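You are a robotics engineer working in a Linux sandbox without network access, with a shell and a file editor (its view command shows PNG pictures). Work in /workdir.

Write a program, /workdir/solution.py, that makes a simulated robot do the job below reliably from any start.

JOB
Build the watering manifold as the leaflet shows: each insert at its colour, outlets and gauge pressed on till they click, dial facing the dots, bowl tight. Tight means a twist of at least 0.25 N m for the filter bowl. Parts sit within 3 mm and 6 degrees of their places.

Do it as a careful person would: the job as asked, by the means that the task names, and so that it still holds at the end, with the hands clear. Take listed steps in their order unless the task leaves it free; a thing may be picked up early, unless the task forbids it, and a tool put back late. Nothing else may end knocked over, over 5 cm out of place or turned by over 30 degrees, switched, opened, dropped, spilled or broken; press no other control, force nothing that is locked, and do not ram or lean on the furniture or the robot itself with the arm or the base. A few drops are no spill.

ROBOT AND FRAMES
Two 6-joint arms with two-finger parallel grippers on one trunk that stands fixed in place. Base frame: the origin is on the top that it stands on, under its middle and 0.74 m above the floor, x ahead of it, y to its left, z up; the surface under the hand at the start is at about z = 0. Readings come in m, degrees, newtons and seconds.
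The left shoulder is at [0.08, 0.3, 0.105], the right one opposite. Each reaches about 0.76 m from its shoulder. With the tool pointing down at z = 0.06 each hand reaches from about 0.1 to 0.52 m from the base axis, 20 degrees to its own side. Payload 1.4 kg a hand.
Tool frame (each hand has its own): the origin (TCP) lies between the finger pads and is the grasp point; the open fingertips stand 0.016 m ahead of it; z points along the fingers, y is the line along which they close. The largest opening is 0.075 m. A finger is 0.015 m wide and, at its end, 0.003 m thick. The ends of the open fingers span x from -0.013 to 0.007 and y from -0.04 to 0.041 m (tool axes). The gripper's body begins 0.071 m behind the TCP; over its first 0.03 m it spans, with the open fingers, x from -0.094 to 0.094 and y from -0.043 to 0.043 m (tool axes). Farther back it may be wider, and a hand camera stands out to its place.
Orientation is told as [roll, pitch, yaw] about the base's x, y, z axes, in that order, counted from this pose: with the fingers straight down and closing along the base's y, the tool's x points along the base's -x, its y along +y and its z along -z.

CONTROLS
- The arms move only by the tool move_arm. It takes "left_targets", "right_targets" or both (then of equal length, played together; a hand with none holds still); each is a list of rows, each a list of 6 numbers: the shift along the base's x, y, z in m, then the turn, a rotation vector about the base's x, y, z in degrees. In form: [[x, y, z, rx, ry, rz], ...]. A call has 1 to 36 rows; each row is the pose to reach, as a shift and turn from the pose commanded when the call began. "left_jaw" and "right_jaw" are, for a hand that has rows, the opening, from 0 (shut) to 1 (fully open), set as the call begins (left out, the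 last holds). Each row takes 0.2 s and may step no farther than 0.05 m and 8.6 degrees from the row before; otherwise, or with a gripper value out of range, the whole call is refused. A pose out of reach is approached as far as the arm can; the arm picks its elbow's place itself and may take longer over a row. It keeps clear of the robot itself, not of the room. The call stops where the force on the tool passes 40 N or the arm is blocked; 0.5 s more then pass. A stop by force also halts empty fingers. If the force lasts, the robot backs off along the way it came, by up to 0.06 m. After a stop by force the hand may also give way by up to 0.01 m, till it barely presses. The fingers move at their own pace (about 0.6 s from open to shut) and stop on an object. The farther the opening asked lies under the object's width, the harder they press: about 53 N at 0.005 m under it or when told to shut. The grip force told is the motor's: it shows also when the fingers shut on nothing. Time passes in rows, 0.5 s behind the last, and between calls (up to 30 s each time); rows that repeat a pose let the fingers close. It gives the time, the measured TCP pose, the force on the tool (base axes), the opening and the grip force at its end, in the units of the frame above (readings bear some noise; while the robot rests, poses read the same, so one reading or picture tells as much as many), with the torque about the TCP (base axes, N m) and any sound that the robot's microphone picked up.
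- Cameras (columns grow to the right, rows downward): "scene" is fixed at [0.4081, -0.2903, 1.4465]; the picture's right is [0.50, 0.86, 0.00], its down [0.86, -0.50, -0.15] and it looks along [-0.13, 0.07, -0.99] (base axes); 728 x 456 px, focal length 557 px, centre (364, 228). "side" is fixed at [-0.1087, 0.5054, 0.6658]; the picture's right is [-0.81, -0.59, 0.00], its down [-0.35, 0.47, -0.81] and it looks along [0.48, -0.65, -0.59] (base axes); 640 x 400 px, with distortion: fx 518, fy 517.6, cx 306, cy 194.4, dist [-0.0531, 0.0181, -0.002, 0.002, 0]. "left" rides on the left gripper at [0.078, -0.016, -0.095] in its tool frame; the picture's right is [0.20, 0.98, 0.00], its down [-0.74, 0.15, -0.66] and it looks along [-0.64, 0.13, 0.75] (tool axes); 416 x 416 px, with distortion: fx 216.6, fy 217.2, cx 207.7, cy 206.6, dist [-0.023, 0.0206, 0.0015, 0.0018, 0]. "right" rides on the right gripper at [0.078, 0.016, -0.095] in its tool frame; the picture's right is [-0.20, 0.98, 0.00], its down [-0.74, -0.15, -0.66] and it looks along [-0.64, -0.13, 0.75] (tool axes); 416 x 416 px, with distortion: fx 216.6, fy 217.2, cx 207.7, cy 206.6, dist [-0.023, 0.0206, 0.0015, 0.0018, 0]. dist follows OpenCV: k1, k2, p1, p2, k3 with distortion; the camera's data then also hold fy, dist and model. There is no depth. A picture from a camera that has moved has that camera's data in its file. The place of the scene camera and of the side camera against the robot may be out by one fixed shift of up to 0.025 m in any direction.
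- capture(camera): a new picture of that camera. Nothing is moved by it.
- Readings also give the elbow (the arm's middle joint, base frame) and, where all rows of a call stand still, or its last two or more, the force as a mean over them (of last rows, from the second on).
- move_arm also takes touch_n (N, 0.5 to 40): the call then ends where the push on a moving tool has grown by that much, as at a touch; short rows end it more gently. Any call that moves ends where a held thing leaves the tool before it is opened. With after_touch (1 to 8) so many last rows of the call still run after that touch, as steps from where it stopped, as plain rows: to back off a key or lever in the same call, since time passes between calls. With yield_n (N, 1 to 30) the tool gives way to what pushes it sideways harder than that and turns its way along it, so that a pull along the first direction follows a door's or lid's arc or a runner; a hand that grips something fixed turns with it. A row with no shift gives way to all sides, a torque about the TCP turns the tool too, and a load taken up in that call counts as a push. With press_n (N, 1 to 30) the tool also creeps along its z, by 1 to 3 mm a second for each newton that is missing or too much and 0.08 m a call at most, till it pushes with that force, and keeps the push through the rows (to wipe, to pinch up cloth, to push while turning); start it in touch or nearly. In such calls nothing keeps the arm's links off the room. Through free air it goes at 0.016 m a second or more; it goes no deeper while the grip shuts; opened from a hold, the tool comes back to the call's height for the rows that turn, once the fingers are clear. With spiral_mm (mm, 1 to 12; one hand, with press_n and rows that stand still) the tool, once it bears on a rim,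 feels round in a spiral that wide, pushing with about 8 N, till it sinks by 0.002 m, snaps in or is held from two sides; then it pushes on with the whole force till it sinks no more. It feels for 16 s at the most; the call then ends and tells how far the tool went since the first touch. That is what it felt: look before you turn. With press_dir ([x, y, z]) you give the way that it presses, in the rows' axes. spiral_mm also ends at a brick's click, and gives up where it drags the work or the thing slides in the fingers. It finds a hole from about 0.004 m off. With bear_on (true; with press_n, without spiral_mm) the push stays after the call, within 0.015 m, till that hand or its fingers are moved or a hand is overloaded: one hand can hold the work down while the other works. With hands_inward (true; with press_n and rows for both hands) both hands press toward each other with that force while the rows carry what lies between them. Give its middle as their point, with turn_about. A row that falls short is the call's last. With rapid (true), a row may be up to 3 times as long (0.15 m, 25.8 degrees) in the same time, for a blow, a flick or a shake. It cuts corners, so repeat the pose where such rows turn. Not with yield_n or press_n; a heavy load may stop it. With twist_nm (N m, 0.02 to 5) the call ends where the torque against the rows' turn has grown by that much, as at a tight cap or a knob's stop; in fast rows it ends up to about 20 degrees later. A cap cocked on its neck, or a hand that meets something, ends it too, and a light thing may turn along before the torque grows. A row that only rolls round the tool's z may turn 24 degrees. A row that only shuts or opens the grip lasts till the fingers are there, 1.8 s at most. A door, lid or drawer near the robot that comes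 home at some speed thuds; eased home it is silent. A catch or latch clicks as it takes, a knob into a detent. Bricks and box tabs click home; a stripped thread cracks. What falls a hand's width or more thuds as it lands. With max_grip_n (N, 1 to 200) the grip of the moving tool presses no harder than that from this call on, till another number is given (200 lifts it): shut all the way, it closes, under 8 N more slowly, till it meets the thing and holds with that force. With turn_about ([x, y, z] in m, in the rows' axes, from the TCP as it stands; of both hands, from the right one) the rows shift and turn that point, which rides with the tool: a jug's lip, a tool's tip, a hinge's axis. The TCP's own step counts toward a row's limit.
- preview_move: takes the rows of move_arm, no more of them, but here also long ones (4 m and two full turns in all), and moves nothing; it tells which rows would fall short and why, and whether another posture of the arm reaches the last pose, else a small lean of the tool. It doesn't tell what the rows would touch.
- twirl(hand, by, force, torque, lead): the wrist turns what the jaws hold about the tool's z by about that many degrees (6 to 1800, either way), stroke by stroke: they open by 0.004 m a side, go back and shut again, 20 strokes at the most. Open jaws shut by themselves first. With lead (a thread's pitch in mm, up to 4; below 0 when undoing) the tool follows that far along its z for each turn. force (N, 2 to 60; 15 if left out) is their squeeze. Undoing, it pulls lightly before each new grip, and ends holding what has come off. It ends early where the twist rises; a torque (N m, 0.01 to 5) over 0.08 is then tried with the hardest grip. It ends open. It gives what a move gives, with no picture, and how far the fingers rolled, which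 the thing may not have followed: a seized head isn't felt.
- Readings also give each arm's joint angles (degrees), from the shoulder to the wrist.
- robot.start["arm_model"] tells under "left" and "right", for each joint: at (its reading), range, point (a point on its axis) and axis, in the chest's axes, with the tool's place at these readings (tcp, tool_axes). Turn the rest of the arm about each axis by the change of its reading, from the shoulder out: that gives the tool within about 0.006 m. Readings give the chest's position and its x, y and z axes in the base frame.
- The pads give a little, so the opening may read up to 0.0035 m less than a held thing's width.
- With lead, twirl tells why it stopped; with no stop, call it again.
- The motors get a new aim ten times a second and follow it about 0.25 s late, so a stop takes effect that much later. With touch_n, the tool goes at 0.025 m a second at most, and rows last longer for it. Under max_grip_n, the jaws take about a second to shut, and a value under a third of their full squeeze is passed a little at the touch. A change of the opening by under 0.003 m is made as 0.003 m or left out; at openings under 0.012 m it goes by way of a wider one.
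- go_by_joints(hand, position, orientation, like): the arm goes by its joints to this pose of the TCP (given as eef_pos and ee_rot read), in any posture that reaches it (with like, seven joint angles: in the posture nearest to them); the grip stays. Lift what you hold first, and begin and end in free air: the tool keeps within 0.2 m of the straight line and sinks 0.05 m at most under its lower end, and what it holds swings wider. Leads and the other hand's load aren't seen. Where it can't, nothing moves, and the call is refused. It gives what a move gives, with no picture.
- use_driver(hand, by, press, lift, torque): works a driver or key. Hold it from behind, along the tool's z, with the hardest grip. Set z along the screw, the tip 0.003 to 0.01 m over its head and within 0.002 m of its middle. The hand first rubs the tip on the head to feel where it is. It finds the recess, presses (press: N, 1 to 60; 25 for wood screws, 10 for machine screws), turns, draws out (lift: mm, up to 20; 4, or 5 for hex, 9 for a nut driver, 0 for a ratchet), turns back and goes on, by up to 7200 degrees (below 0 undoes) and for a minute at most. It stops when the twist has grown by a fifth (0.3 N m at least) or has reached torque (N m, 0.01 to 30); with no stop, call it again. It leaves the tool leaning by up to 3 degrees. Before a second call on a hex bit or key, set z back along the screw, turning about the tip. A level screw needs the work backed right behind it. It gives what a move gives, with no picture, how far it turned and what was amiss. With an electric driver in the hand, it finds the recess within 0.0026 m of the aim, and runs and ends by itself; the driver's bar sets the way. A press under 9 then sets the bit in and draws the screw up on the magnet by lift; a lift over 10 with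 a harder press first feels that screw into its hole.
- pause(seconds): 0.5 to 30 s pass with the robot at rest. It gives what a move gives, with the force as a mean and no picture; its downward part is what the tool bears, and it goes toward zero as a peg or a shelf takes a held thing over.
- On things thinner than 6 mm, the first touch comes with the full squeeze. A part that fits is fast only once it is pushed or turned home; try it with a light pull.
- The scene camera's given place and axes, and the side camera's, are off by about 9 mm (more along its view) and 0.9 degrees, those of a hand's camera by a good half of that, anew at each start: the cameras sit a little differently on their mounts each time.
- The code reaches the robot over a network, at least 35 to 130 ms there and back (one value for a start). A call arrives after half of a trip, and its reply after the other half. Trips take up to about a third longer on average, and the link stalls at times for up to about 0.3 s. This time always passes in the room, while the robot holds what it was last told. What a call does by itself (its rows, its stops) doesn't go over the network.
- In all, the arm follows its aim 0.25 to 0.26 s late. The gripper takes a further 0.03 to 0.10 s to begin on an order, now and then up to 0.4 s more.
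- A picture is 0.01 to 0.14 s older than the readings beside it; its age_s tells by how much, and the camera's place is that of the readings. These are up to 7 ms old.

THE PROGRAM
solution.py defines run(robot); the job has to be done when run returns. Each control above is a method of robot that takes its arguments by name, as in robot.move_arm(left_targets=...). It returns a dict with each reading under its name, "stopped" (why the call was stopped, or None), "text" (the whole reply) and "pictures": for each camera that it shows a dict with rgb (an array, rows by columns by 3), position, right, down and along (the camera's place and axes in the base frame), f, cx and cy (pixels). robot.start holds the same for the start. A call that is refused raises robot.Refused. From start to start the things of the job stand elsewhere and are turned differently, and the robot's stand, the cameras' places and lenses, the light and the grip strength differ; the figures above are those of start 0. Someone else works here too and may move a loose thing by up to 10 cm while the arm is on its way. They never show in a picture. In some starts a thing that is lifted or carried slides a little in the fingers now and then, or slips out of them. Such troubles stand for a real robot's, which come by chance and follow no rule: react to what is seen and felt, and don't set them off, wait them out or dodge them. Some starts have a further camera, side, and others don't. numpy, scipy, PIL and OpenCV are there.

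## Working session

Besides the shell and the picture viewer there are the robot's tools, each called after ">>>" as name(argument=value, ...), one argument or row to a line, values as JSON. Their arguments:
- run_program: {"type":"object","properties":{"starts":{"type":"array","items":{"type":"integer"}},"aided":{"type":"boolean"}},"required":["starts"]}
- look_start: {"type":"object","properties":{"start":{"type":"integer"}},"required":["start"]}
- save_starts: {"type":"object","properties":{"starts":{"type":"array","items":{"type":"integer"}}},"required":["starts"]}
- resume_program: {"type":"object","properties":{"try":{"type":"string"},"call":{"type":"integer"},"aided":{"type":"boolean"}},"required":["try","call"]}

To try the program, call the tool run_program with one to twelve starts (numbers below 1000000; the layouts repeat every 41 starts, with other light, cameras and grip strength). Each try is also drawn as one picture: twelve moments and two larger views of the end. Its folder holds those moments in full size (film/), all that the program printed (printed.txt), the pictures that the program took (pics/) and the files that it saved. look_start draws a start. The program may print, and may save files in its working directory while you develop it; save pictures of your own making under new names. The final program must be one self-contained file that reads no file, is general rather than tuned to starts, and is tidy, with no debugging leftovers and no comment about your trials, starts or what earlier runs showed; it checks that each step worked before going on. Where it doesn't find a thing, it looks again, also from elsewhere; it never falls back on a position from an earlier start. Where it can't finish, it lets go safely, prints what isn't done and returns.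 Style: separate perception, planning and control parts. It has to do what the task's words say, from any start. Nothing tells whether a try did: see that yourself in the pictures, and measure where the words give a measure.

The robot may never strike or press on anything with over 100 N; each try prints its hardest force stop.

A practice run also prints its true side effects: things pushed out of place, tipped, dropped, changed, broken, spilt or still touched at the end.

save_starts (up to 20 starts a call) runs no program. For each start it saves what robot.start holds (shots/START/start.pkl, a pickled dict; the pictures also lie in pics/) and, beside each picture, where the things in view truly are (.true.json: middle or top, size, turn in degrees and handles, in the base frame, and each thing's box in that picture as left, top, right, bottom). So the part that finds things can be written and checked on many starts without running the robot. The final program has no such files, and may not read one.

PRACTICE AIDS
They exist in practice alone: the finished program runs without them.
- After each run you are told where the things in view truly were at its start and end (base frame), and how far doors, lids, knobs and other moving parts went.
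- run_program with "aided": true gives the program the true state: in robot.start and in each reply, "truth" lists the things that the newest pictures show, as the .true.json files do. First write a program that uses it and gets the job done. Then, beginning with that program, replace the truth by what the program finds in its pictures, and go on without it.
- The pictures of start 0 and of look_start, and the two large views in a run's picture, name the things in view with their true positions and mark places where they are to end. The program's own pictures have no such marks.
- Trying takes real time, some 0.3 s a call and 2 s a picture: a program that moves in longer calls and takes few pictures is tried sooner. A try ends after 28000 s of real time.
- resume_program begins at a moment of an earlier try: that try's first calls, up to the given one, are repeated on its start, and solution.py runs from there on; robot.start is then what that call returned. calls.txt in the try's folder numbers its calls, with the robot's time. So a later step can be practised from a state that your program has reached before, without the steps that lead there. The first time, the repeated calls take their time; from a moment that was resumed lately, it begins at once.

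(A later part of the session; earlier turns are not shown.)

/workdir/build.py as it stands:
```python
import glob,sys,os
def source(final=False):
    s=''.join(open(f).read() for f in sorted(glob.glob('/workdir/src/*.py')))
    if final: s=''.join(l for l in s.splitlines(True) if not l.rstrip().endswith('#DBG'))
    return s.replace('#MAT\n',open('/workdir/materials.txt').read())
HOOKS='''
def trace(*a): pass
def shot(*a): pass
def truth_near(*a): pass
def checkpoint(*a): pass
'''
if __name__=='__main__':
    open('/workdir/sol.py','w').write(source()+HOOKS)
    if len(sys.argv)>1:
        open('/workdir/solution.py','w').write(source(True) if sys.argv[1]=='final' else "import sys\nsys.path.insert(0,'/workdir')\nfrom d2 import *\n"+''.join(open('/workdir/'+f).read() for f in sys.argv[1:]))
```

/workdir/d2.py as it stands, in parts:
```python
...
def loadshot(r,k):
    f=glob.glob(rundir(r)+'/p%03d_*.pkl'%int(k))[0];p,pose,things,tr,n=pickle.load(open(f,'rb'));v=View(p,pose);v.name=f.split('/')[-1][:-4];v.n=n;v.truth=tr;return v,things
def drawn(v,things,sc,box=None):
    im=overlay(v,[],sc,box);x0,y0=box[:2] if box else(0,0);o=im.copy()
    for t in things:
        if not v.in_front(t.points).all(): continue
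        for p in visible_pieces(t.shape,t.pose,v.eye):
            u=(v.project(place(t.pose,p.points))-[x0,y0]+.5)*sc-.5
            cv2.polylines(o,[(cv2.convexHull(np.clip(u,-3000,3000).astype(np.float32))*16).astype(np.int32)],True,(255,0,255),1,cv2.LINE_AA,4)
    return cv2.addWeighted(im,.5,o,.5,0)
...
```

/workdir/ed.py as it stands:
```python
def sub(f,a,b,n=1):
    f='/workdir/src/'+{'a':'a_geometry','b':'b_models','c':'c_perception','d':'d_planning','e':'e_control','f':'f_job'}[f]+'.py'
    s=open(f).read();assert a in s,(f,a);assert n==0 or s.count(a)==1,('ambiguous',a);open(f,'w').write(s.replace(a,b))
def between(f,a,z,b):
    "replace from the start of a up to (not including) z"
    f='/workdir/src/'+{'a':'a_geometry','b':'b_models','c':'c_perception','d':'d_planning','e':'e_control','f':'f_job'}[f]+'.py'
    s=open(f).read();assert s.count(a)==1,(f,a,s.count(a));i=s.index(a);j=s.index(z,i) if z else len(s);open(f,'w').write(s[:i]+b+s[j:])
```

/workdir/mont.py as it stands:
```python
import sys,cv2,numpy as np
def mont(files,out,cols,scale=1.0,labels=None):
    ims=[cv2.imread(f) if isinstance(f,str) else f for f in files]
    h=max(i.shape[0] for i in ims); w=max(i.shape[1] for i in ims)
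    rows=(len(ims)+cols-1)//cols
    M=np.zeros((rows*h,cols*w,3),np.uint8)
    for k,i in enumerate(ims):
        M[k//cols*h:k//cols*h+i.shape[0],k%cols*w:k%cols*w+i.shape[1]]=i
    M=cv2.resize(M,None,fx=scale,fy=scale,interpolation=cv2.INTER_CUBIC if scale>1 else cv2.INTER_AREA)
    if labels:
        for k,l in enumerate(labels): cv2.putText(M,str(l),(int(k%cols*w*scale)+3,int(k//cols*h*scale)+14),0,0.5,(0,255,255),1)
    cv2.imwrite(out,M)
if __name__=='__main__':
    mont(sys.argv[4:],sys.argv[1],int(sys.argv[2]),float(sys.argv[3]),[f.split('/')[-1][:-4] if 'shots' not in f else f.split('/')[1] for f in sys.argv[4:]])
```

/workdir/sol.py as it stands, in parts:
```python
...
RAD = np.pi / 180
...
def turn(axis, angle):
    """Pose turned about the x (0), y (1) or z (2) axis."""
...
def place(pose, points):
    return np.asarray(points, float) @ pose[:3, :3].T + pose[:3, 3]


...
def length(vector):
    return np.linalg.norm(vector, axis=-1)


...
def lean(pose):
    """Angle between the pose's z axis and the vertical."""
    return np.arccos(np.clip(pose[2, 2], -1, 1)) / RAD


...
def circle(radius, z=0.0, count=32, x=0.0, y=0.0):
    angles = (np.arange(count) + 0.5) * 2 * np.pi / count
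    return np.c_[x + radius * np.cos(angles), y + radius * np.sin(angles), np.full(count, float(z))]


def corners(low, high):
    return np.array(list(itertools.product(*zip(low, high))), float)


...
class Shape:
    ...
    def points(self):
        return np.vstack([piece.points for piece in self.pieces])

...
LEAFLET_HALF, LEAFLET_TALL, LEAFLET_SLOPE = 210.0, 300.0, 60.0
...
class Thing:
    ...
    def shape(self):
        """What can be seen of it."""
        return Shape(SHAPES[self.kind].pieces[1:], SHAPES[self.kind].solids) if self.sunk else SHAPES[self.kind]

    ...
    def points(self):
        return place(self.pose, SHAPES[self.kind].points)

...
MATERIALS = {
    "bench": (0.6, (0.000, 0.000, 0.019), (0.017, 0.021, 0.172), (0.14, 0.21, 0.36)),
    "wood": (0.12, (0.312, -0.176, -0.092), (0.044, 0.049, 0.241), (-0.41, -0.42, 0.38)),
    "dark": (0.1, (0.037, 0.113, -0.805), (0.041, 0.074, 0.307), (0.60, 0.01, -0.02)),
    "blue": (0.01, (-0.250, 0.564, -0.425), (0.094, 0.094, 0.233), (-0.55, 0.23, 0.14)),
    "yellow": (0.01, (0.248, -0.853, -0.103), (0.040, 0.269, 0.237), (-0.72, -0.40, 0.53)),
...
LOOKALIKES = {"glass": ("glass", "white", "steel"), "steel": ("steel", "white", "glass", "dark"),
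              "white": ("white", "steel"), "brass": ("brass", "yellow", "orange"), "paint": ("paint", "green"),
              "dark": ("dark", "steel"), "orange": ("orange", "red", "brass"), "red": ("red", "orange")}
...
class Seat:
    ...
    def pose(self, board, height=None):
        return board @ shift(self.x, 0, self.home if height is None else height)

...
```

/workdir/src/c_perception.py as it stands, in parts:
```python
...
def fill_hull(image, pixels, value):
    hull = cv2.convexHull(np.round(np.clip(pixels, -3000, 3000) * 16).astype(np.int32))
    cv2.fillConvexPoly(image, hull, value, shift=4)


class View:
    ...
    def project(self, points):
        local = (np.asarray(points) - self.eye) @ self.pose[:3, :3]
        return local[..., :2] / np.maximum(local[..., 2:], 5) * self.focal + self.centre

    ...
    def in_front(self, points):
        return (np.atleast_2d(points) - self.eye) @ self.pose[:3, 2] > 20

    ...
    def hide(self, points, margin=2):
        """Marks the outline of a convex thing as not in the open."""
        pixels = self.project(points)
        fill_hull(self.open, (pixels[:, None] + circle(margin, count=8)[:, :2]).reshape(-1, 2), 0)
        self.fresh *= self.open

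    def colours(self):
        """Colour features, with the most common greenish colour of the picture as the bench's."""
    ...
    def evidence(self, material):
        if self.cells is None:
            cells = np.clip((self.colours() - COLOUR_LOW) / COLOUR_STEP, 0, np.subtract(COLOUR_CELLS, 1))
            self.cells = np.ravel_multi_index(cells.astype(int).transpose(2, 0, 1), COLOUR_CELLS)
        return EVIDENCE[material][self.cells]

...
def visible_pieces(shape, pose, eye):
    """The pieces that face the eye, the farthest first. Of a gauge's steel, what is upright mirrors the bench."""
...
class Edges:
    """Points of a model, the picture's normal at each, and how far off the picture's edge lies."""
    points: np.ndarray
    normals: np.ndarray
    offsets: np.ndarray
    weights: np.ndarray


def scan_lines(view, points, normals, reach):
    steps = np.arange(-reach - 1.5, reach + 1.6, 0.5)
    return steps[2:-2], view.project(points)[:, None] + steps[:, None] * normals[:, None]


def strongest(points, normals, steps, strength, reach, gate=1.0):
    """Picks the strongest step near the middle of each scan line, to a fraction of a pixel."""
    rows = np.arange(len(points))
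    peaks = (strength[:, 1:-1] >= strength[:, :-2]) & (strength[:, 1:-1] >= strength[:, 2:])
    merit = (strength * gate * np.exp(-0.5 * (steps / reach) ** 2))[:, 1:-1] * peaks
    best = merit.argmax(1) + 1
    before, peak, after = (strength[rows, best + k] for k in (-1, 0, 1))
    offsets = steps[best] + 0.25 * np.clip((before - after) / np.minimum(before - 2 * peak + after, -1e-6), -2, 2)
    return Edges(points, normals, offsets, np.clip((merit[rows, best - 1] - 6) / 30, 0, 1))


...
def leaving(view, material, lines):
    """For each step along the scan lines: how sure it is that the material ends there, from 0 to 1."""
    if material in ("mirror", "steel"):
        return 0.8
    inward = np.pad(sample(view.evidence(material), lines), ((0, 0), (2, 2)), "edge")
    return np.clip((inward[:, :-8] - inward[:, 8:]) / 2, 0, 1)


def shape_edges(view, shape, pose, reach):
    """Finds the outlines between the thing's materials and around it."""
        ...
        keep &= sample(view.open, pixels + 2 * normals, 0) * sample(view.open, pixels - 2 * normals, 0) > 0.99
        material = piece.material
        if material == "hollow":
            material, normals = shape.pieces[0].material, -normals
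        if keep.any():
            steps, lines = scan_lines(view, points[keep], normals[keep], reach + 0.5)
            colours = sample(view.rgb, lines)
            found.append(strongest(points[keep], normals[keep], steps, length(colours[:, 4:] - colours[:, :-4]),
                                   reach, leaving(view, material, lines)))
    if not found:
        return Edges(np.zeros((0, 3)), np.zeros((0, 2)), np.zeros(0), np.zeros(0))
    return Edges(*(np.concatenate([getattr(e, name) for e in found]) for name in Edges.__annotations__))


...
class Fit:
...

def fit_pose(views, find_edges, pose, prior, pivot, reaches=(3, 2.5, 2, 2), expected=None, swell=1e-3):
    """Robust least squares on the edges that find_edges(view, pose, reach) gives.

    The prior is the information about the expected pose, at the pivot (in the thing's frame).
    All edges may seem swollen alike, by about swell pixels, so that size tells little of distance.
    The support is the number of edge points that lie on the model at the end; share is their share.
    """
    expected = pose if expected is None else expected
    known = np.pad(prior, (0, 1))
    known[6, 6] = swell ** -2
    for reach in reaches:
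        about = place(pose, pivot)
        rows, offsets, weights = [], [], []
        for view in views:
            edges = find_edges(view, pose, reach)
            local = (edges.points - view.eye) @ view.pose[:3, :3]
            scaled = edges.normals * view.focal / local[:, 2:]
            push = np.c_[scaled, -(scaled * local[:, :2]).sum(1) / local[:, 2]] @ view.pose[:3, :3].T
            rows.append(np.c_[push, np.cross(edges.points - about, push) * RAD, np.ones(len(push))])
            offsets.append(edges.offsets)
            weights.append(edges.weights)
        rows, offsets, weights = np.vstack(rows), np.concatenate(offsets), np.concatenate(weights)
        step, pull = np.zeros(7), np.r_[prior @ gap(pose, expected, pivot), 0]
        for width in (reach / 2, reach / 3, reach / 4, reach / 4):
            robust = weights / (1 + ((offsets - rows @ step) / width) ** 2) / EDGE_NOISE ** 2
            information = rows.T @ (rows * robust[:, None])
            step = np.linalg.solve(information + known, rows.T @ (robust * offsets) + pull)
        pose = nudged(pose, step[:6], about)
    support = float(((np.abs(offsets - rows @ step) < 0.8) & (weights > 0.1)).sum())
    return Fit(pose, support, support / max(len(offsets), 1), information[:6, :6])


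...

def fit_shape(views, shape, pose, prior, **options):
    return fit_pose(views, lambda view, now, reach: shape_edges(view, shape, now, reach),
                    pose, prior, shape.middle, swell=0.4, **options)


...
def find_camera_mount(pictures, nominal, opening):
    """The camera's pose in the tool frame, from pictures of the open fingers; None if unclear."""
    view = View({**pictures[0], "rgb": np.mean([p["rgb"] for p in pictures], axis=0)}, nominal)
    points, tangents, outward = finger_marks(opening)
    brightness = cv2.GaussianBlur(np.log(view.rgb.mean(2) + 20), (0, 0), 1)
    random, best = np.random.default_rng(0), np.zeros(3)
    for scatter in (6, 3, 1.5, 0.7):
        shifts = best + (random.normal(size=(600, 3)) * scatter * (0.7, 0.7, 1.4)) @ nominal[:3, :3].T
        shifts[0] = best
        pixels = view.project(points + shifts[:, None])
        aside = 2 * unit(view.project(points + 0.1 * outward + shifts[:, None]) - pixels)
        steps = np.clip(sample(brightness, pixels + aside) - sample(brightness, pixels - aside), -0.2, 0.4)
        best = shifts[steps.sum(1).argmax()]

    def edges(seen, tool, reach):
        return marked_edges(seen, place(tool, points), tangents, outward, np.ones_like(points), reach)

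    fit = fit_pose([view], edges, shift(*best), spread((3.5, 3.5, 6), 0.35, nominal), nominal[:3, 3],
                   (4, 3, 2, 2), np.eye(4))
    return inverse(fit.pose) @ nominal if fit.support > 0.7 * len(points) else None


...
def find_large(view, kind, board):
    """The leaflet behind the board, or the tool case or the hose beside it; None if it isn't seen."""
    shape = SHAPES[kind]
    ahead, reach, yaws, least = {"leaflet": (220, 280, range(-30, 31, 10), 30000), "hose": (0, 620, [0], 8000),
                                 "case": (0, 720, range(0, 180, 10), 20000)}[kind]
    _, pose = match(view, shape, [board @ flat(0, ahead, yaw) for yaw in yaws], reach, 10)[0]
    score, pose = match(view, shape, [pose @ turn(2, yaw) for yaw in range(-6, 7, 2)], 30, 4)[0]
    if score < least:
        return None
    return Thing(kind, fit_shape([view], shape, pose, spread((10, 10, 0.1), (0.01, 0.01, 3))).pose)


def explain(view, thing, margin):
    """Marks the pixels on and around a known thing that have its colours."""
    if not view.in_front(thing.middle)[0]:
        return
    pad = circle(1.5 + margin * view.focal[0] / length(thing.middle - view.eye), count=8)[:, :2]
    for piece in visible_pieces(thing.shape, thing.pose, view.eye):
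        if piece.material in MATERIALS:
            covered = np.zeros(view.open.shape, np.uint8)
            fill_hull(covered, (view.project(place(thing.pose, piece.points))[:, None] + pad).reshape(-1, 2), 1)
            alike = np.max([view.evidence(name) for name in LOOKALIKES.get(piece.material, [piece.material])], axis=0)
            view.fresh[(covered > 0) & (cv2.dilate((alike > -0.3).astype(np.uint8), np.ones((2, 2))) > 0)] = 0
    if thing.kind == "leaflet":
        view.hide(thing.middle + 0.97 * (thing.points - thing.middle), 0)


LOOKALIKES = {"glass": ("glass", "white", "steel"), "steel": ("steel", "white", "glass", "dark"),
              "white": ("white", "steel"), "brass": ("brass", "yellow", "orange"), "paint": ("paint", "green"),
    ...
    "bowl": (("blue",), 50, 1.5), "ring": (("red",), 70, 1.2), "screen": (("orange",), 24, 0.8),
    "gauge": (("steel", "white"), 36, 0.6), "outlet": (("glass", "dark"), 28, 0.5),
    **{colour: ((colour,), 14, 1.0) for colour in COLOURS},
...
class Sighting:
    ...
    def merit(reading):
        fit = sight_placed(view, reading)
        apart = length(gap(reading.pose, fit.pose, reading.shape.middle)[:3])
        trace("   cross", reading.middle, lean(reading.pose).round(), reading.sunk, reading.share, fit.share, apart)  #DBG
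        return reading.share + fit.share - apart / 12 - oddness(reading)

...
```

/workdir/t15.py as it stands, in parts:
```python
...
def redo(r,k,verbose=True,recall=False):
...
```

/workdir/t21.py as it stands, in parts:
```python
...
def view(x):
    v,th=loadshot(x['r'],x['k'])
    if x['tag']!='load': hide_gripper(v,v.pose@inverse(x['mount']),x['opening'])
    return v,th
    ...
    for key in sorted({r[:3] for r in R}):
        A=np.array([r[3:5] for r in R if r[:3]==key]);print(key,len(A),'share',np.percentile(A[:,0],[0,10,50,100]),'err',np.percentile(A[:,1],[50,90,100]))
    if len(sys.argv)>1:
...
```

View /workdir/start0/pics/000_scene.png

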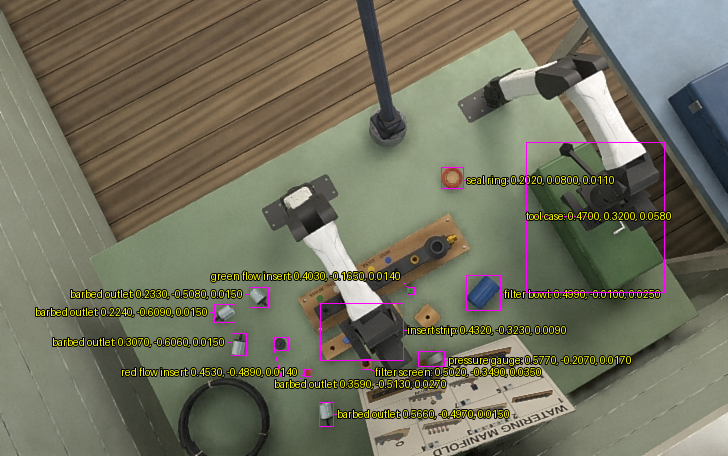

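```bash
cd /workdir; cat > /tmp/g.py <<'E'
from d2 import *
ims=[];names=[]
import re
for f in sorted(glob.glob('runs/028_start0/p*gauge.pkl')):
    k=int(f.split('/')[-1][1:4]);v,th=loadshot('28:0',k)
    g=[t for t in v.truth if t['name']=='pressure gauge']
    if not g or k>190: continue
    c=np.array(g[0]['centre'])*1000-(12,-1,0);u=v.project(c);d=length(c-v.eye)
    if 30<u[0]<386 and 30<u[1]<300 and d<330:
        r=60*217/d;ims.append(drawn(v,th,300/(2*r),(u[0]-r,u[1]-r,u[0]+r,u[1]+r))[:299,:299]);names.append(v.name);G=g[0]
print(names,G)
mont(ims[:12],'v/a.png',4,1,names[:12])
E
PYTHONPATH=. python3 /tmp/g.py
```

```text
Traceback (most recent call last):
  File "/tmp/g.py", line 1, in <module>
    from d2 import *
  File "/workdir/d2.py", line 1, in <module>
    import pickle,json,time,cv2,numpy as np
ModuleNotFoundError: No module named 'cv2'
```

View /workdir/v/a.png

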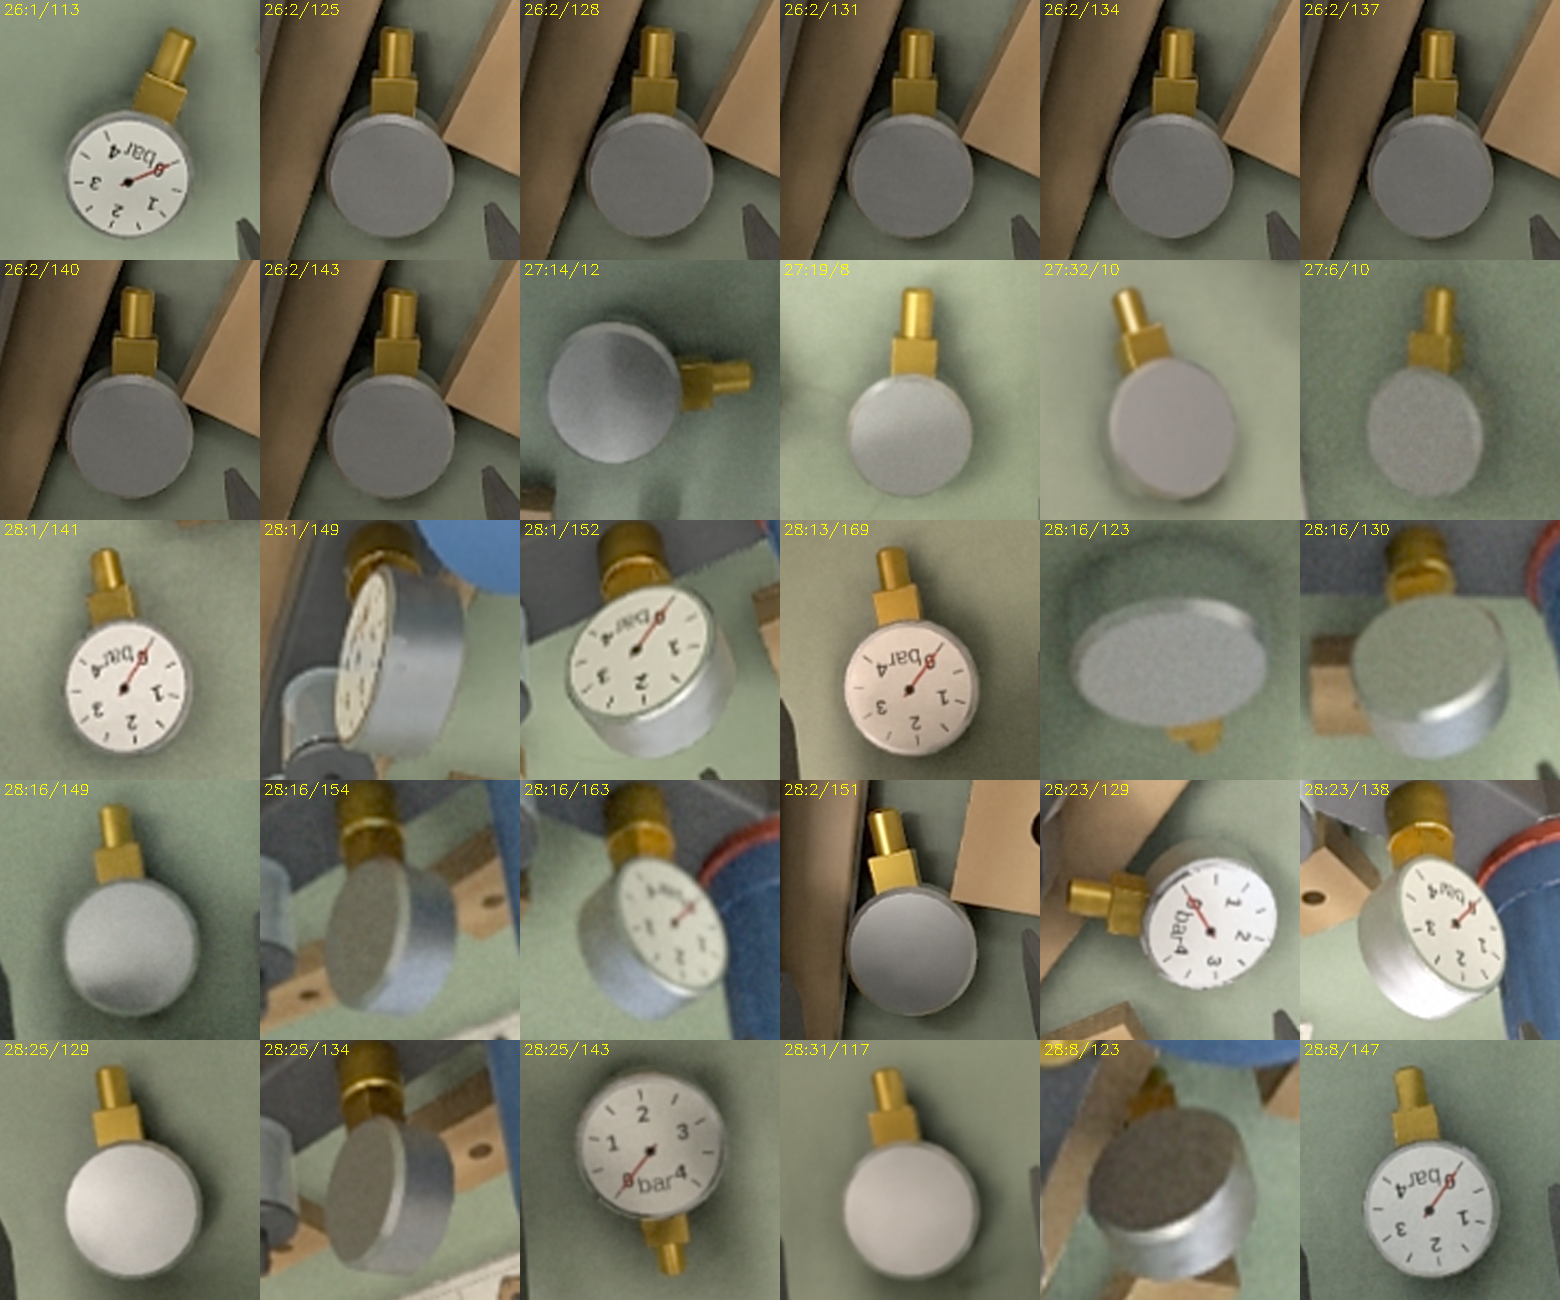

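```bash
cd /workdir; cat > py <<'E'
#!/bin/bash
PYTHONPATH=$PYTHONPATH:/workdir exec python3 "$@"
E
chmod +x py; ./py /tmp/g.py
```

```text
['p125_search_gauge', 'p142_search_gauge', 'p148_search_gauge', 'p165_search_gauge', 'p171_search_gauge', 'p187_inspect_gauge', 'p188_inspect_gauge'] {'name': 'pressure gauge', 'centre': [0.577, -0.207, 0.017], 'size': [0.044, 0.02, 0.067], 'yaw': 86.0, 'tilt': 67, 'foot_top_z': [-0.016, 0.051]}
```

View /workdir/v/a.png

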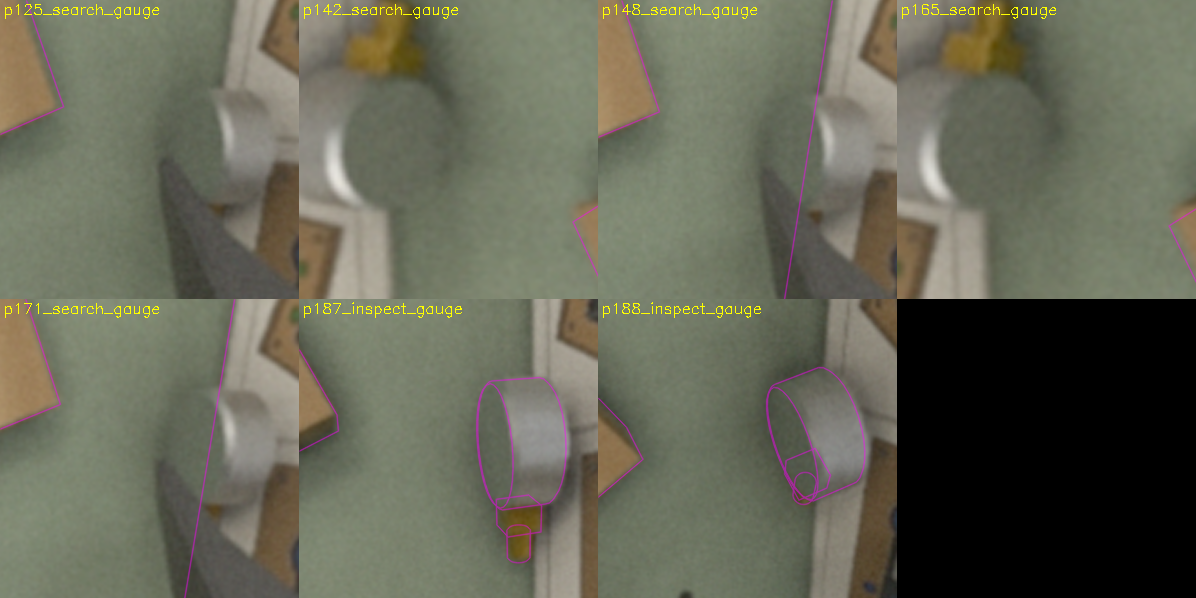

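```bash
cd /workdir; cat materials.txt; cat > /tmp/g.py <<'E'
from d2 import *
ims=[];names=[]
for k in (125,142,187):
    v,th=loadshot('28:0',k)
    ims.append(drawn(v,th,.9));names.append(v.name)
    for m in('steel','white','wood'):
        ims.append(cv2.resize(cv2.applyColorMap(((v.evidence(m)+3)*42).astype(np.uint8),cv2.COLORMAP_JET),ims[0].shape[:2]));names.append(m)
mont(ims,'v/a.png',4,1,names)
E
./py /tmp/g.py
```

```text
    "bench": (0.6, (0.000, 0.000, 0.019), (0.017, 0.021, 0.172), (0.14, 0.21, 0.36)),
    "wood": (0.12, (0.312, -0.176, -0.092), (0.044, 0.049, 0.241), (-0.41, -0.42, 0.38)),
    "dark": (0.1, (0.037, 0.113, -0.805), (0.041, 0.074, 0.307), (0.60, 0.01, -0.02)),
    "blue": (0.01, (-0.250, 0.564, -0.425), (0.094, 0.094, 0.233), (-0.55, 0.23, 0.14)),
    "yellow": (0.01, (0.248, -0.853, -0.103), (0.040, 0.269, 0.237), (-0.72, -0.40, 0.53)),
    "red": (0.01, (0.886, -0.010, -0.466), (0.209, 0.084, 0.226), (0.40, -0.49, 0.06)),
    "white": (0.02, (0.114, 0.112, 0.252), (0.029, 0.032, 0.231), (-0.45, -0.37, 0.56)),
    "green": (0.01, (-0.394, -0.374, -0.531), (0.135, 0.088, 0.275), (0.36, 0.15, 0.66)),
    "orange": (0.01, (0.579, -0.432, -0.510), (0.125, 0.208, 0.417), (-0.80, -0.55, 0.35)),
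    "brass": (0.01, (0.275, -0.522, -0.427), (0.073, 0.215, 0.386), (-0.66, -0.35, 0.33)),
    "glass": (0.02, (0.002, 0.161, -0.001), (0.030, 0.049, 0.291), (0.04, 0.43, 0.49)),
    "steel": (0.02, (0.074, 0.143, -0.026), (0.039, 0.076, 0.299), (0.10, 0.20, 0.75)),
    "mesh": (0.005, (0.113, -0.013, -0.459), (0.093, 0.052, 0.153), (-0.70, 0.05, 0.19)),
    "paint": (0.03, (-0.136, -0.142, -0.457), (0.046, 0.065, 0.222), (0.76, 0.35, 0.40)),
    "shadow": (0.1, (0.000, 0.000, -0.500), (0.022, 0.032, 0.280), (0.30, 0.00, 0.00)),
```

View /workdir/v/a.png

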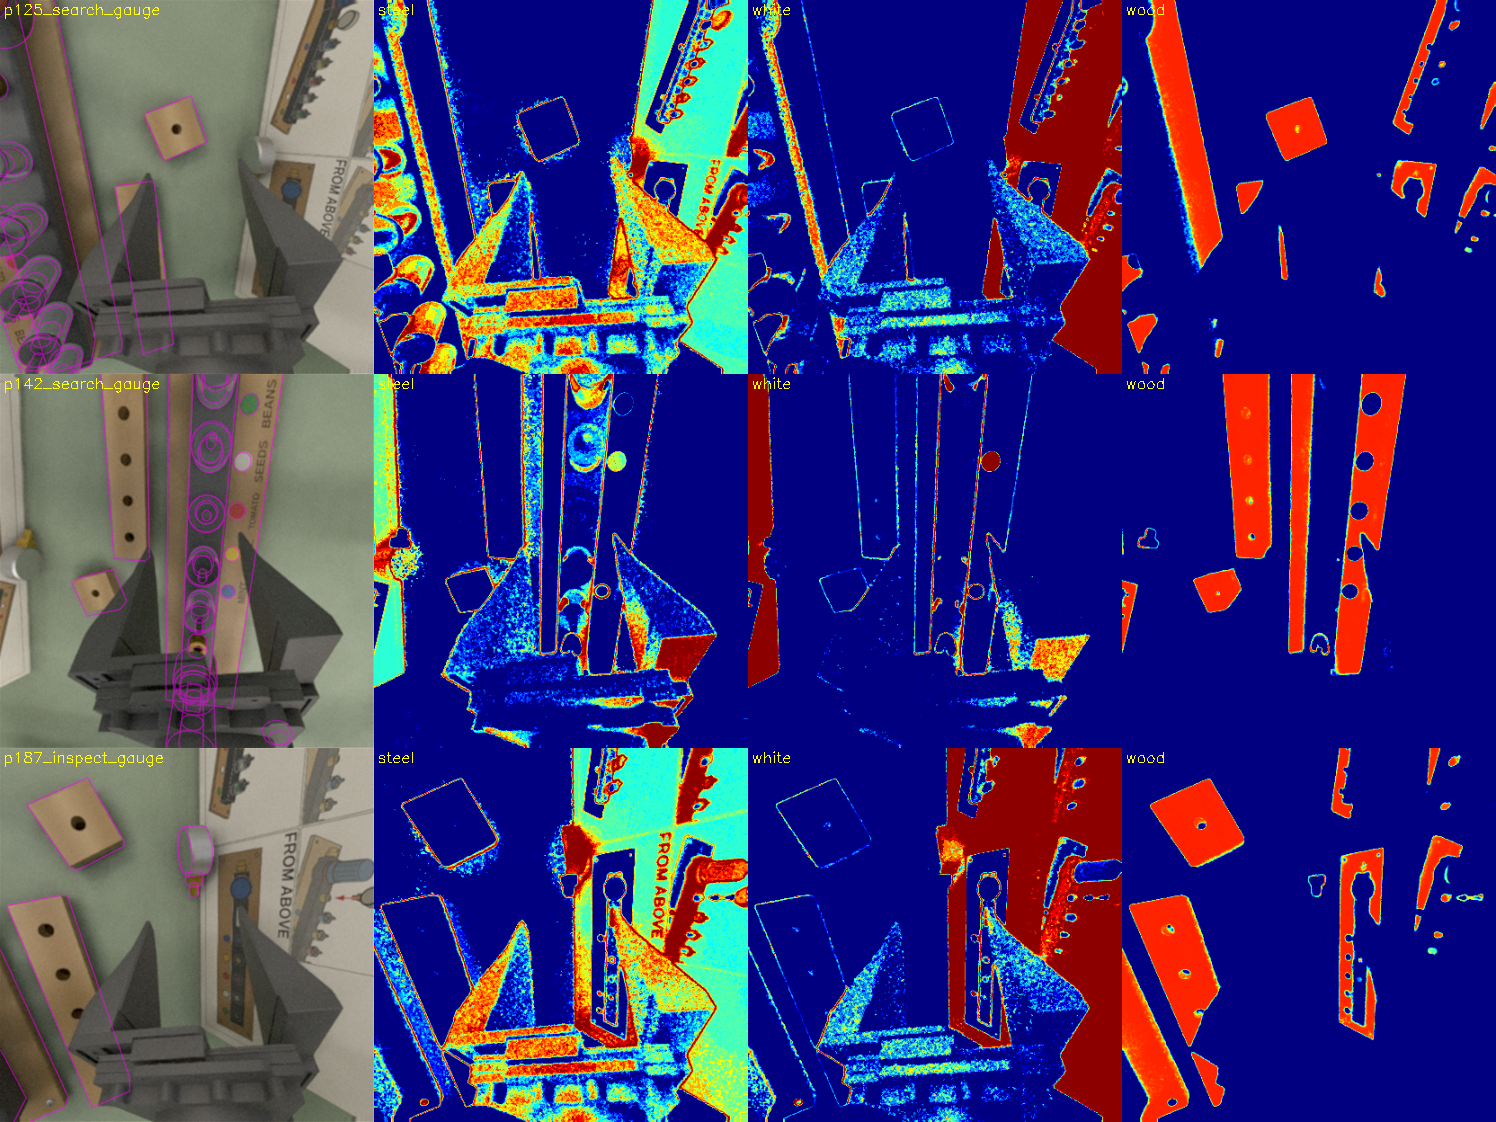

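```bash
cd /workdir; cat > /tmp/e.py <<'E'
from ed import *
between('c','def explain(view','LOOKALIKES = ','''def outline(view, points, margin):
    """A mask of a convex thing and of what lies within margin mm around it."""
    pad = circle(1.5 + margin * view.focal[0] / length(points.mean(0) - view.eye), count=8)[:, :2]
    covered = np.zeros(view.open.shape, np.uint8)
    fill_hull(covered, (view.project(points)[:, None] + pad).reshape(-1, 2), 1)
    return covered > 0


def grown(mask):
    return cv2.dilate(mask.astype(np.uint8), np.ones((2, 2))) > 0


def explain_leaflet(view, leaflet, margin):
    """Hides the printed sheet, but for its lowest strip, in front of which a part may show."""
    sheet = leaflet.pose @ turn(0, LEAFLET_SLOPE)
    view.hide(place(sheet, corners((-LEAFLET_HALF - margin, 45, 0), (LEAFLET_HALF + margin, LEAFLET_TALL + margin, 0))))
    printed = (view.evidence("white") > view.evidence("steel")) | (view.evidence("wood") > -0.3)
    view.fresh[outline(view, leaflet.points, margin) & grown(printed)] = 0


def explain(view, thing, margin):
    """Marks the pixels on and around a known thing that have its colours."""
    if thing.kind == "leaflet" and view.in_front(thing.points).any():
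        explain_leaflet(view, thing, margin)
    elif view.in_front(thing.middle)[0]:
        for piece in visible_pieces(thing.shape, thing.pose, view.eye):
            if piece.material in MATERIALS:
                names = LOOKALIKES.get(piece.material, [piece.material])
                alike = np.max([view.evidence(name) for name in names], axis=0) > -0.3
                view.fresh[outline(view, place(thing.pose, piece.points), margin) & grown(alike)] = 0


''')
sub('c','"gauge": (("steel", "white"), 36, 0.6)','"gauge": (("steel", "white", "brass"), 36, 0.6)')
E
./py /tmp/e.py; python3 build.py; python3 t8.py > /tmp/t8.txt; grep -e FALSE -e gauge /tmp/t8.txt; python3 t15.py 28:0/125 28:0/142 28:0/148 28:0/171 28:0/187 28:0/188 28:0/186
```

```text
0 2.4s no strip  -blue -yellow -white -screen ~gauge(90/67)
5 3.0s  -outlet -outlet -outlet ~gauge(90/0)
8 2.9s  -outlet -outlet -outlet -outlet ~gauge(90/0)
11 2.5s  -outlet -outlet -outlet ~gauge(90/0)
13 3.0s  -outlet ~gauge(90/101)
20 2.5s  -outlet -outlet -outlet -gauge FALSE outlet
22 2.3s  -white -outlet -outlet FALSE white
23 2.8s  ~yellow(0/90) ~gauge(90/100)
26 3.0s  -outlet ~gauge(90/0)
27 3.0s  -yellow -green -screen -gauge
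30 2.7s  -screen -outlet -outlet -outlet FALSE outlet FALSE outlet FALSE outlet
37 2.3s  -white -outlet FALSE white
28:0 p125_search_gauge 0.3s
   -> [] [(array([ 577., -207.,   17.]), 67)]
28:0 p142_search_gauge 1.0s
   -> [] []
28:0 p148_search_gauge 0.3s
   -> [] [(array([ 577., -207.,   17.]), 67)]
28:0 p171_search_gauge 0.8s
   -> [] [(array([ 577., -207.,   17.]), 67)]
28:0 p187_inspect_gauge 0.9s
   dial -0.916 0.028701074
   refine gauge [ 597.97 -221.77    9.8 ] lean 90 90 False 32 0.195
   refine gauge [ 592.41 -220.32   17.33] lean 67 67 False 62 0.449
   refine gauge [ 583.16 -219.8    33.35] lean 0 0 False 32 0.26
   -> [] [(array([ 577., -207.,   17.]), 67)]
28:0 p188_inspect_gauge 0.9s
   dial -0.446 0.008284518
   refine gauge [ 579.16 -194.85   33.35] lean 0 0 False 42 0.28
   dial -0.729 0.025766922
   refine gauge [ 618.31 -222.7     9.8 ] lean 90 90 False 14 0.0952
   refine gauge [ 600.86 -222.83   17.33] lean 67 67 False 19 0.202
   -> [] [(array([ 577., -207.,   17.]), 67)]
28:0 p186_survey 0.7s
   -> [] []
```

```bash
cd /workdir; cat > /tmp/g.py <<'E'
from t15 import *
ims=[];names=[]
for k in (125,142,187,188):
    v,th=loadshot('28:0',k);print([(t.middle,lean(t.pose)) for t in th if t.kind=='gauge'])
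    seen=[]
    orig=sol.refine
    def rf(view,thing,known):
        r=orig(view,thing,known)
        if thing.kind=='gauge':seen.append(thing)
        return r
    sol.refine=rf;v,w=redo('28:0',k,False);sol.refine=orig
    c=np.array([583,-210,17.]);u=v.project(c);r=80*217/length(c-v.eye);box=(u[0]-r,u[1]-r,u[0]+r,u[1]+r)
    v.open=v.fresh
    v.rgb=v.rgb*(.4+.6*v.fresh[...,None])
    ims.append(drawn(v,[t for t in seen if 60<lean(t.pose)<75],390/(2*r),box)[:389,:389]);names.append(v.name)
mont(ims,'v/a.png',4,1,names)
E
./py /tmp/g.py
```

```text
[]
   -> [] [(array([ 577., -207.,   17.]), 67)]
[]
   -> [] []
[(array([ 589.06, -220.38,   17.33]), np.float64(67.0))]
   -> [] [(array([ 577., -207.,   17.]), 67)]
[(array([ 589.06, -220.38,   17.33]), np.float64(67.0))]
   -> [] [(array([ 577., -207.,   17.]), 67)]
```

View /workdir/v/a.png

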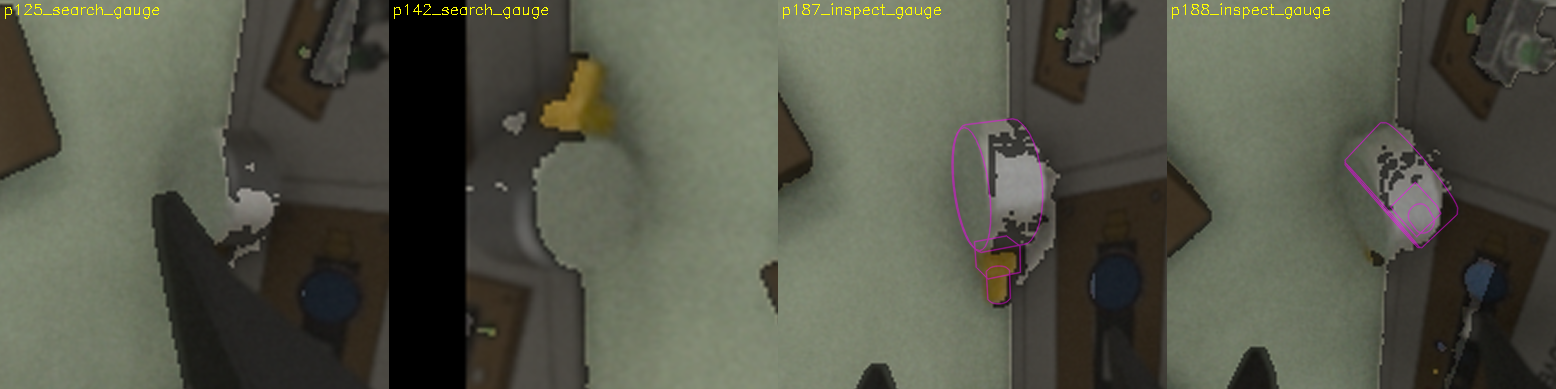

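```bash
cd /workdir; cat > /tmp/g.py <<'E'
from t15 import *
import t15
G=[t for t in loadshot('28:0',187)[1] if t.kind=='gauge'][0]
ls=t15.loadshot
for grain in (2.6,1.):
  def lo(r,k):
    v,th=ls(r,k);return v,[t for t in th if t.kind!='gauge']+[Thing('gauge',G.pose,grain=grain)]
  t15.loadshot=lo
  for k in (125,142,187,188):
    print(grain,k);redo('28:0',k,True,True)
E
for t in 1 2; do sed -i -E "s/view.evidence\(\"white\"\) > view.evidence\(\"steel\"\)( \+ [0-9.]+)?/view.evidence(\"white\") > view.evidence(\"steel\") + $t/" src/c_perception.py; python3 build.py; echo == $t; ./py /tmp/g.py | grep -v -e 'lean 90' -e 'lean 0' -e dial -e '^28'; done
```

```text
== 1
2.6 125
   -> [(array([ 589., -220.,   17.]), 67, np.float64(0.0), 0.0)] [(array([ 577., -207.,   17.]), 67)]
2.6 142
   -> [(array([ 589., -220.,   17.]), 67, np.float64(0.0), 0.0)] []
2.6 187
   refine gauge [ 592.41 -221.14   17.33] lean 67 67 False 60 0.435
   -> [(array([ 590., -220.,   17.]), 67, np.float64(-0.0), 0.43)] [(array([ 577., -207.,   17.]), 67)]
2.6 188
   refine gauge [ 619.11 -215.34   17.33] lean 67 67 False 25 0.176
   -> [(array([ 589., -220.,   17.]), 67, np.float64(0.0), 0.0)] [(array([ 577., -207.,   17.]), 67)]
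1.0 125
   -> [(array([ 589., -220.,   17.]), 67, np.float64(0.0), 0.0)] [(array([ 577., -207.,   17.]), 67)]
1.0 142
   refine gauge [ 585.06 -220.38   17.33] lean 67 67 False 58 0.504
   -> [(array([ 586., -221.,   17.]), 67, np.float64(-0.0), 0.5)] []
1.0 187
   refine gauge [ 592.41 -221.14   17.33] lean 67 67 False 60 0.435
   refine gauge [ 590.06 -220.38   17.33] lean 67 67 False 61 0.442
   refine gauge [ 590.06 -220.38   17.33] lean 67 67 False 61 0.442
   -> [(array([ 590., -220.,   17.]), 67, np.float64(-0.0), 0.44)] [(array([ 577., -207.,   17.]), 67)]
1.0 188
   refine gauge [ 619.11 -215.34   17.33] lean 67 67 False 25 0.176
   refine gauge [ 591.06 -222.38   17.33] lean 67 67 False 50 0.45
   -> [(array([ 591., -222.,   17.]), 67, np.float64(-0.0), 0.45)] [(array([ 577., -207.,   17.]), 67)]
== 2
2.6 125
   -> [(array([ 589., -220.,   17.]), 67, np.float64(0.0), 0.0)] [(array([ 577., -207.,   17.]), 67)]
2.6 142
   -> [(array([ 589., -220.,   17.]), 67, np.float64(0.0), 0.0)] []
2.6 187
   refine gauge [ 592.41 -220.32   17.33] lean 67 67 False 60 0.435
   -> [(array([ 590., -220.,   17.]), 67, np.float64(-0.0), 0.43)] [(array([ 577., -207.,   17.]), 67)]
2.6 188
   refine gauge [ 619.11 -215.34   17.33] lean 67 67 False 25 0.176
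   -> [(array([ 589., -220.,   17.]), 67, np.float64(0.0), 0.0)] [(array([ 577., -207.,   17.]), 67)]
1.0 125
   -> [(array([ 589., -220.,   17.]), 67, np.float64(0.0), 0.0)] [(array([ 577., -207.,   17.]), 67)]
1.0 142
   refine gauge [ 586.06 -220.38   17.33] lean 67 67 False 59 0.513
   -> [(array([ 586., -221.,   17.]), 67, np.float64(-0.0), 0.51)] []
1.0 187
   refine gauge [ 592.41 -220.32   17.33] lean 67 67 False 60 0.435
   refine gauge [ 590.06 -220.38   17.33] lean 67 67 False 61 0.442
   refine gauge [ 590.06 -220.38   17.33] lean 67 67 False 61 0.442
   -> [(array([ 590., -220.,   17.]), 67, np.float64(-0.0), 0.44)] [(array([ 577., -207.,   17.]), 67)]
1.0 188
   refine gauge [ 619.11 -215.34   17.33] lean 67 67 False 25 0.176
   refine gauge [ 591.06 -223.38   17.33] lean 67 61 False 63 0.573
   -> [(array([ 590., -218.,   20.]), 61, np.float64(-0.0), 0.57)] [(array([ 577., -207.,   17.]), 67)]
```

```bash
cd /workdir; sed -i -E 's/view.evidence\("steel"\) \+ 2/view.evidence("steel") + 1/' src/c_perception.py; cat > /tmp/e.py <<'E'
from ed import *
sub('c','''    """Points of a model, the picture's normal at each, and how far off the picture's edge lies."""
    points: np.ndarray
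    normals: np.ndarray
    offsets: np.ndarray
    weights: np.ndarray
''','''    """Points of a model, the picture's normal at each, and how far off the picture's edge lies.

    The weights tell how plain each edge is, the dues how surely it ought to show.
    """
    points: np.ndarray
    normals: np.ndarray
    offsets: np.ndarray
    weights: np.ndarray
    dues: np.ndarray
''')
sub('c','''def strongest(points, normals, steps, strength, reach, gate=1.0):''','''def strongest(points, normals, steps, strength, reach, gate=1.0, due=1.0):''')
sub('c','''np.clip((merit[rows, best - 1] - 6) / 30, 0, 1))''','''np.clip((merit[rows, best - 1] - 6) / 30, 0, 1), np.full(len(rows), due))''')
sub('c','''reach, leaving(view, material, lines)))''','''reach, leaving(view, material, lines), 0.3 if material == "mirror" else 1.0))''')
sub('c','''return Edges(np.zeros((0, 3)), np.zeros((0, 2)), np.zeros(0), np.zeros(0))''','''return Edges(np.zeros((0, 3)), np.zeros((0, 2)), *np.zeros((3, 0)))''')
between('c','''        rows, offsets, weights = [], [], []''','''        step, pull =''','''        edges = find_edges(view, pose, reach)
        local = (edges.points - view.eye) @ view.pose[:3, :3]
        scaled = edges.normals * view.focal / local[:, 2:]
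        push = np.c_[scaled, -(scaled * local[:, :2]).sum(1) / local[:, 2]] @ view.pose[:3, :3].T
        rows = np.c_[push, np.cross(edges.points - about, push) * RAD, np.ones(len(push))]
''')
sub('c','''robust = weights / (1 + ((offsets - rows @ step) / width) ** 2)''','''robust = edges.weights / (1 + ((edges.offsets - rows @ step) / width) ** 2)''')
sub('c','''rows.T @ (robust * offsets) + pull''','''rows.T @ (robust * edges.offsets) + pull''')
sub('c','''    support = float(((np.abs(offsets - rows @ step) < 0.8) & (weights > 0.1)).sum())
    return Fit(pose, support, support / max(len(offsets), 1), information[:6, :6])''','''    support = edges.dues @ ((np.abs(edges.offsets - rows @ step) < 0.8) & (edges.weights > 0.1))
    return Fit(pose, support, support / max(edges.dues.sum(), 1), information[:6, :6])''')
sub('c','def fit_pose(views,','def fit_pose(view,')
sub('c','''def fit_shape(views, shape, pose, prior, **options):
    return fit_pose(views, lambda view, now, reach: shape_edges(view, shape, now, reach),''','''def fit_shape(view, shape, pose, prior, **options):
    return fit_pose(view, lambda seen, now, reach: shape_edges(seen, shape, now, reach),''')
sub('c','fit_pose([view],','fit_pose(view,',0);sub('c','fit_shape([view],','fit_shape(view,',0)
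E
./py /tmp/e.py; python3 build.py; sed -i 's/true,f.share,length(e),x\[.r.\],x\[.k.\],e)/true,f.share,length(e),x["r"],x["k"],e,agreement(v,Thing("gauge",P,t.sunk).shape,f.pose)[0])/; s/A=np.array(\[r\[3:5\] for/A=np.array([(*r[3:5],r[-1]) for/; s/\[50,90,100\]))$/[50,90,100]),"agree",np.percentile(A[:,2],[0,10,50,100]))/' t21.py; python3 t21.py;  ./py /tmp/g.py | grep -v -e 'lean 90' -e 'lean 0' -e dial -e '^28'
```

```text
('insp', 'flat', np.False_) 4 share [0.44 0.47 0.56 0.58] err [0. 0. 0.] agree [2.81 2.81 2.82 2.91]
('insp', 'flat', np.True_) 24 share [0.45 0.62 0.73 0.87] err [2.89 3.69 6.24] agree [1.93 2.45 2.8  2.97]
('insp', 'up', np.False_) 19 share [0.19 0.24 0.33 0.7 ] err [0. 0. 0.] agree [-0.05  0.26  0.42  2.33]
('insp', 'up', np.True_) 5 share [0.63 0.63 0.72 0.75] err [3.15 3.8  3.83] agree [1.79 1.92 2.5  2.69]
('load', 'flat', np.True_) 28 share [0.53 0.59 0.69 0.86] err [3.07 5.94 8.12] agree [1.86 2.27 2.61 2.89]
('load', 'up', np.True_) 58 share [0.37 0.44 0.58 0.82] err [3.05 6.7  9.17] agree [-0.48  0.31  0.99  2.62]
('preg', 'flat', np.False_) 4 share [0.28 0.32 0.42 0.48] err [0. 0. 0.] agree [1.76 1.78 1.86 2.86]
('preg', 'flat', np.True_) 19 share [0.52 0.54 0.7  0.88] err [3.28 6.07 7.81] agree [2.33 2.53 2.85 2.92]
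('preg', 'up', np.False_) 3 share [0.16 0.16 0.16 0.47] err [0. 0. 0.] agree [-1.6  -1.57 -1.46 -1.05]
('preg', 'up', np.True_) 12 share [0.25 0.28 0.56 0.8 ] err [2.79 4.19 4.34] agree [0.   0.1  1.72 2.32]
('veri', 'up', np.False_) 6 share [0.11 0.13 0.18 0.22] err [0. 0. 0.] agree [-2.53 -2.41 -1.99 -0.53]
('veri', 'up', np.True_) 15 share [0.52 0.56 0.69 0.79] err [2.19 3.08 3.75] agree [1.43 1.67 2.34 2.7 ]
2.6 125
   -> [(array([ 589., -220.,   17.]), 67, np.float64(0.0), 0.0)] [(array([ 577., -207.,   17.]), 67)]
2.6 142
   -> [(array([ 589., -220.,   17.]), 67, np.float64(0.0), 0.0)] []
2.6 187
   refine gauge [ 592.41 -221.14   17.33] lean 67 67 False 47.4 0.487
   -> [(array([ 590., -220.,   17.]), 67, np.float64(-0.0), np.float64(0.49))] [(array([ 577., -207.,   17.]), 67)]
2.6 188
   refine gauge [ 619.11 -215.34   17.33] lean 67 67 False 25 0.176
   -> [(array([ 589., -220.,   17.]), 67, np.float64(0.0), 0.0)] [(array([ 577., -207.,   17.]), 67)]
1.0 125
   -> [(array([ 589., -220.,   17.]), 67, np.float64(0.0), 0.0)] [(array([ 577., -207.,   17.]), 67)]
1.0 142
   refine gauge [ 585.06 -220.38   17.33] lean 67 67 False 40.5 0.52
   -> [(array([ 586., -221.,   17.]), 67, np.float64(-0.0), np.float64(0.52))] []
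1.0 187
   refine gauge [ 592.41 -221.14   17.33] lean 67 67 False 47.4 0.487
   refine gauge [ 590.06 -220.38   17.33] lean 67 67 False 48.4 0.497
   refine gauge [ 590.06 -220.38   17.33] lean 67 67 False 48.4 0.497
   -> [(array([ 590., -220.,   17.]), 67, np.float64(-0.0), np.float64(0.5))] [(array([ 577., -207.,   17.]), 67)]
1.0 188
   refine gauge [ 619.11 -215.34   17.33] lean 67 67 False 25 0.176
   refine gauge [ 591.06 -222.38   17.33] lean 67 61 False 48 0.702
   -> [(array([ 590., -218.,   20.]), 61, np.float64(-0.1), np.float64(0.7))] [(array([ 577., -207.,   17.]), 67)]
```

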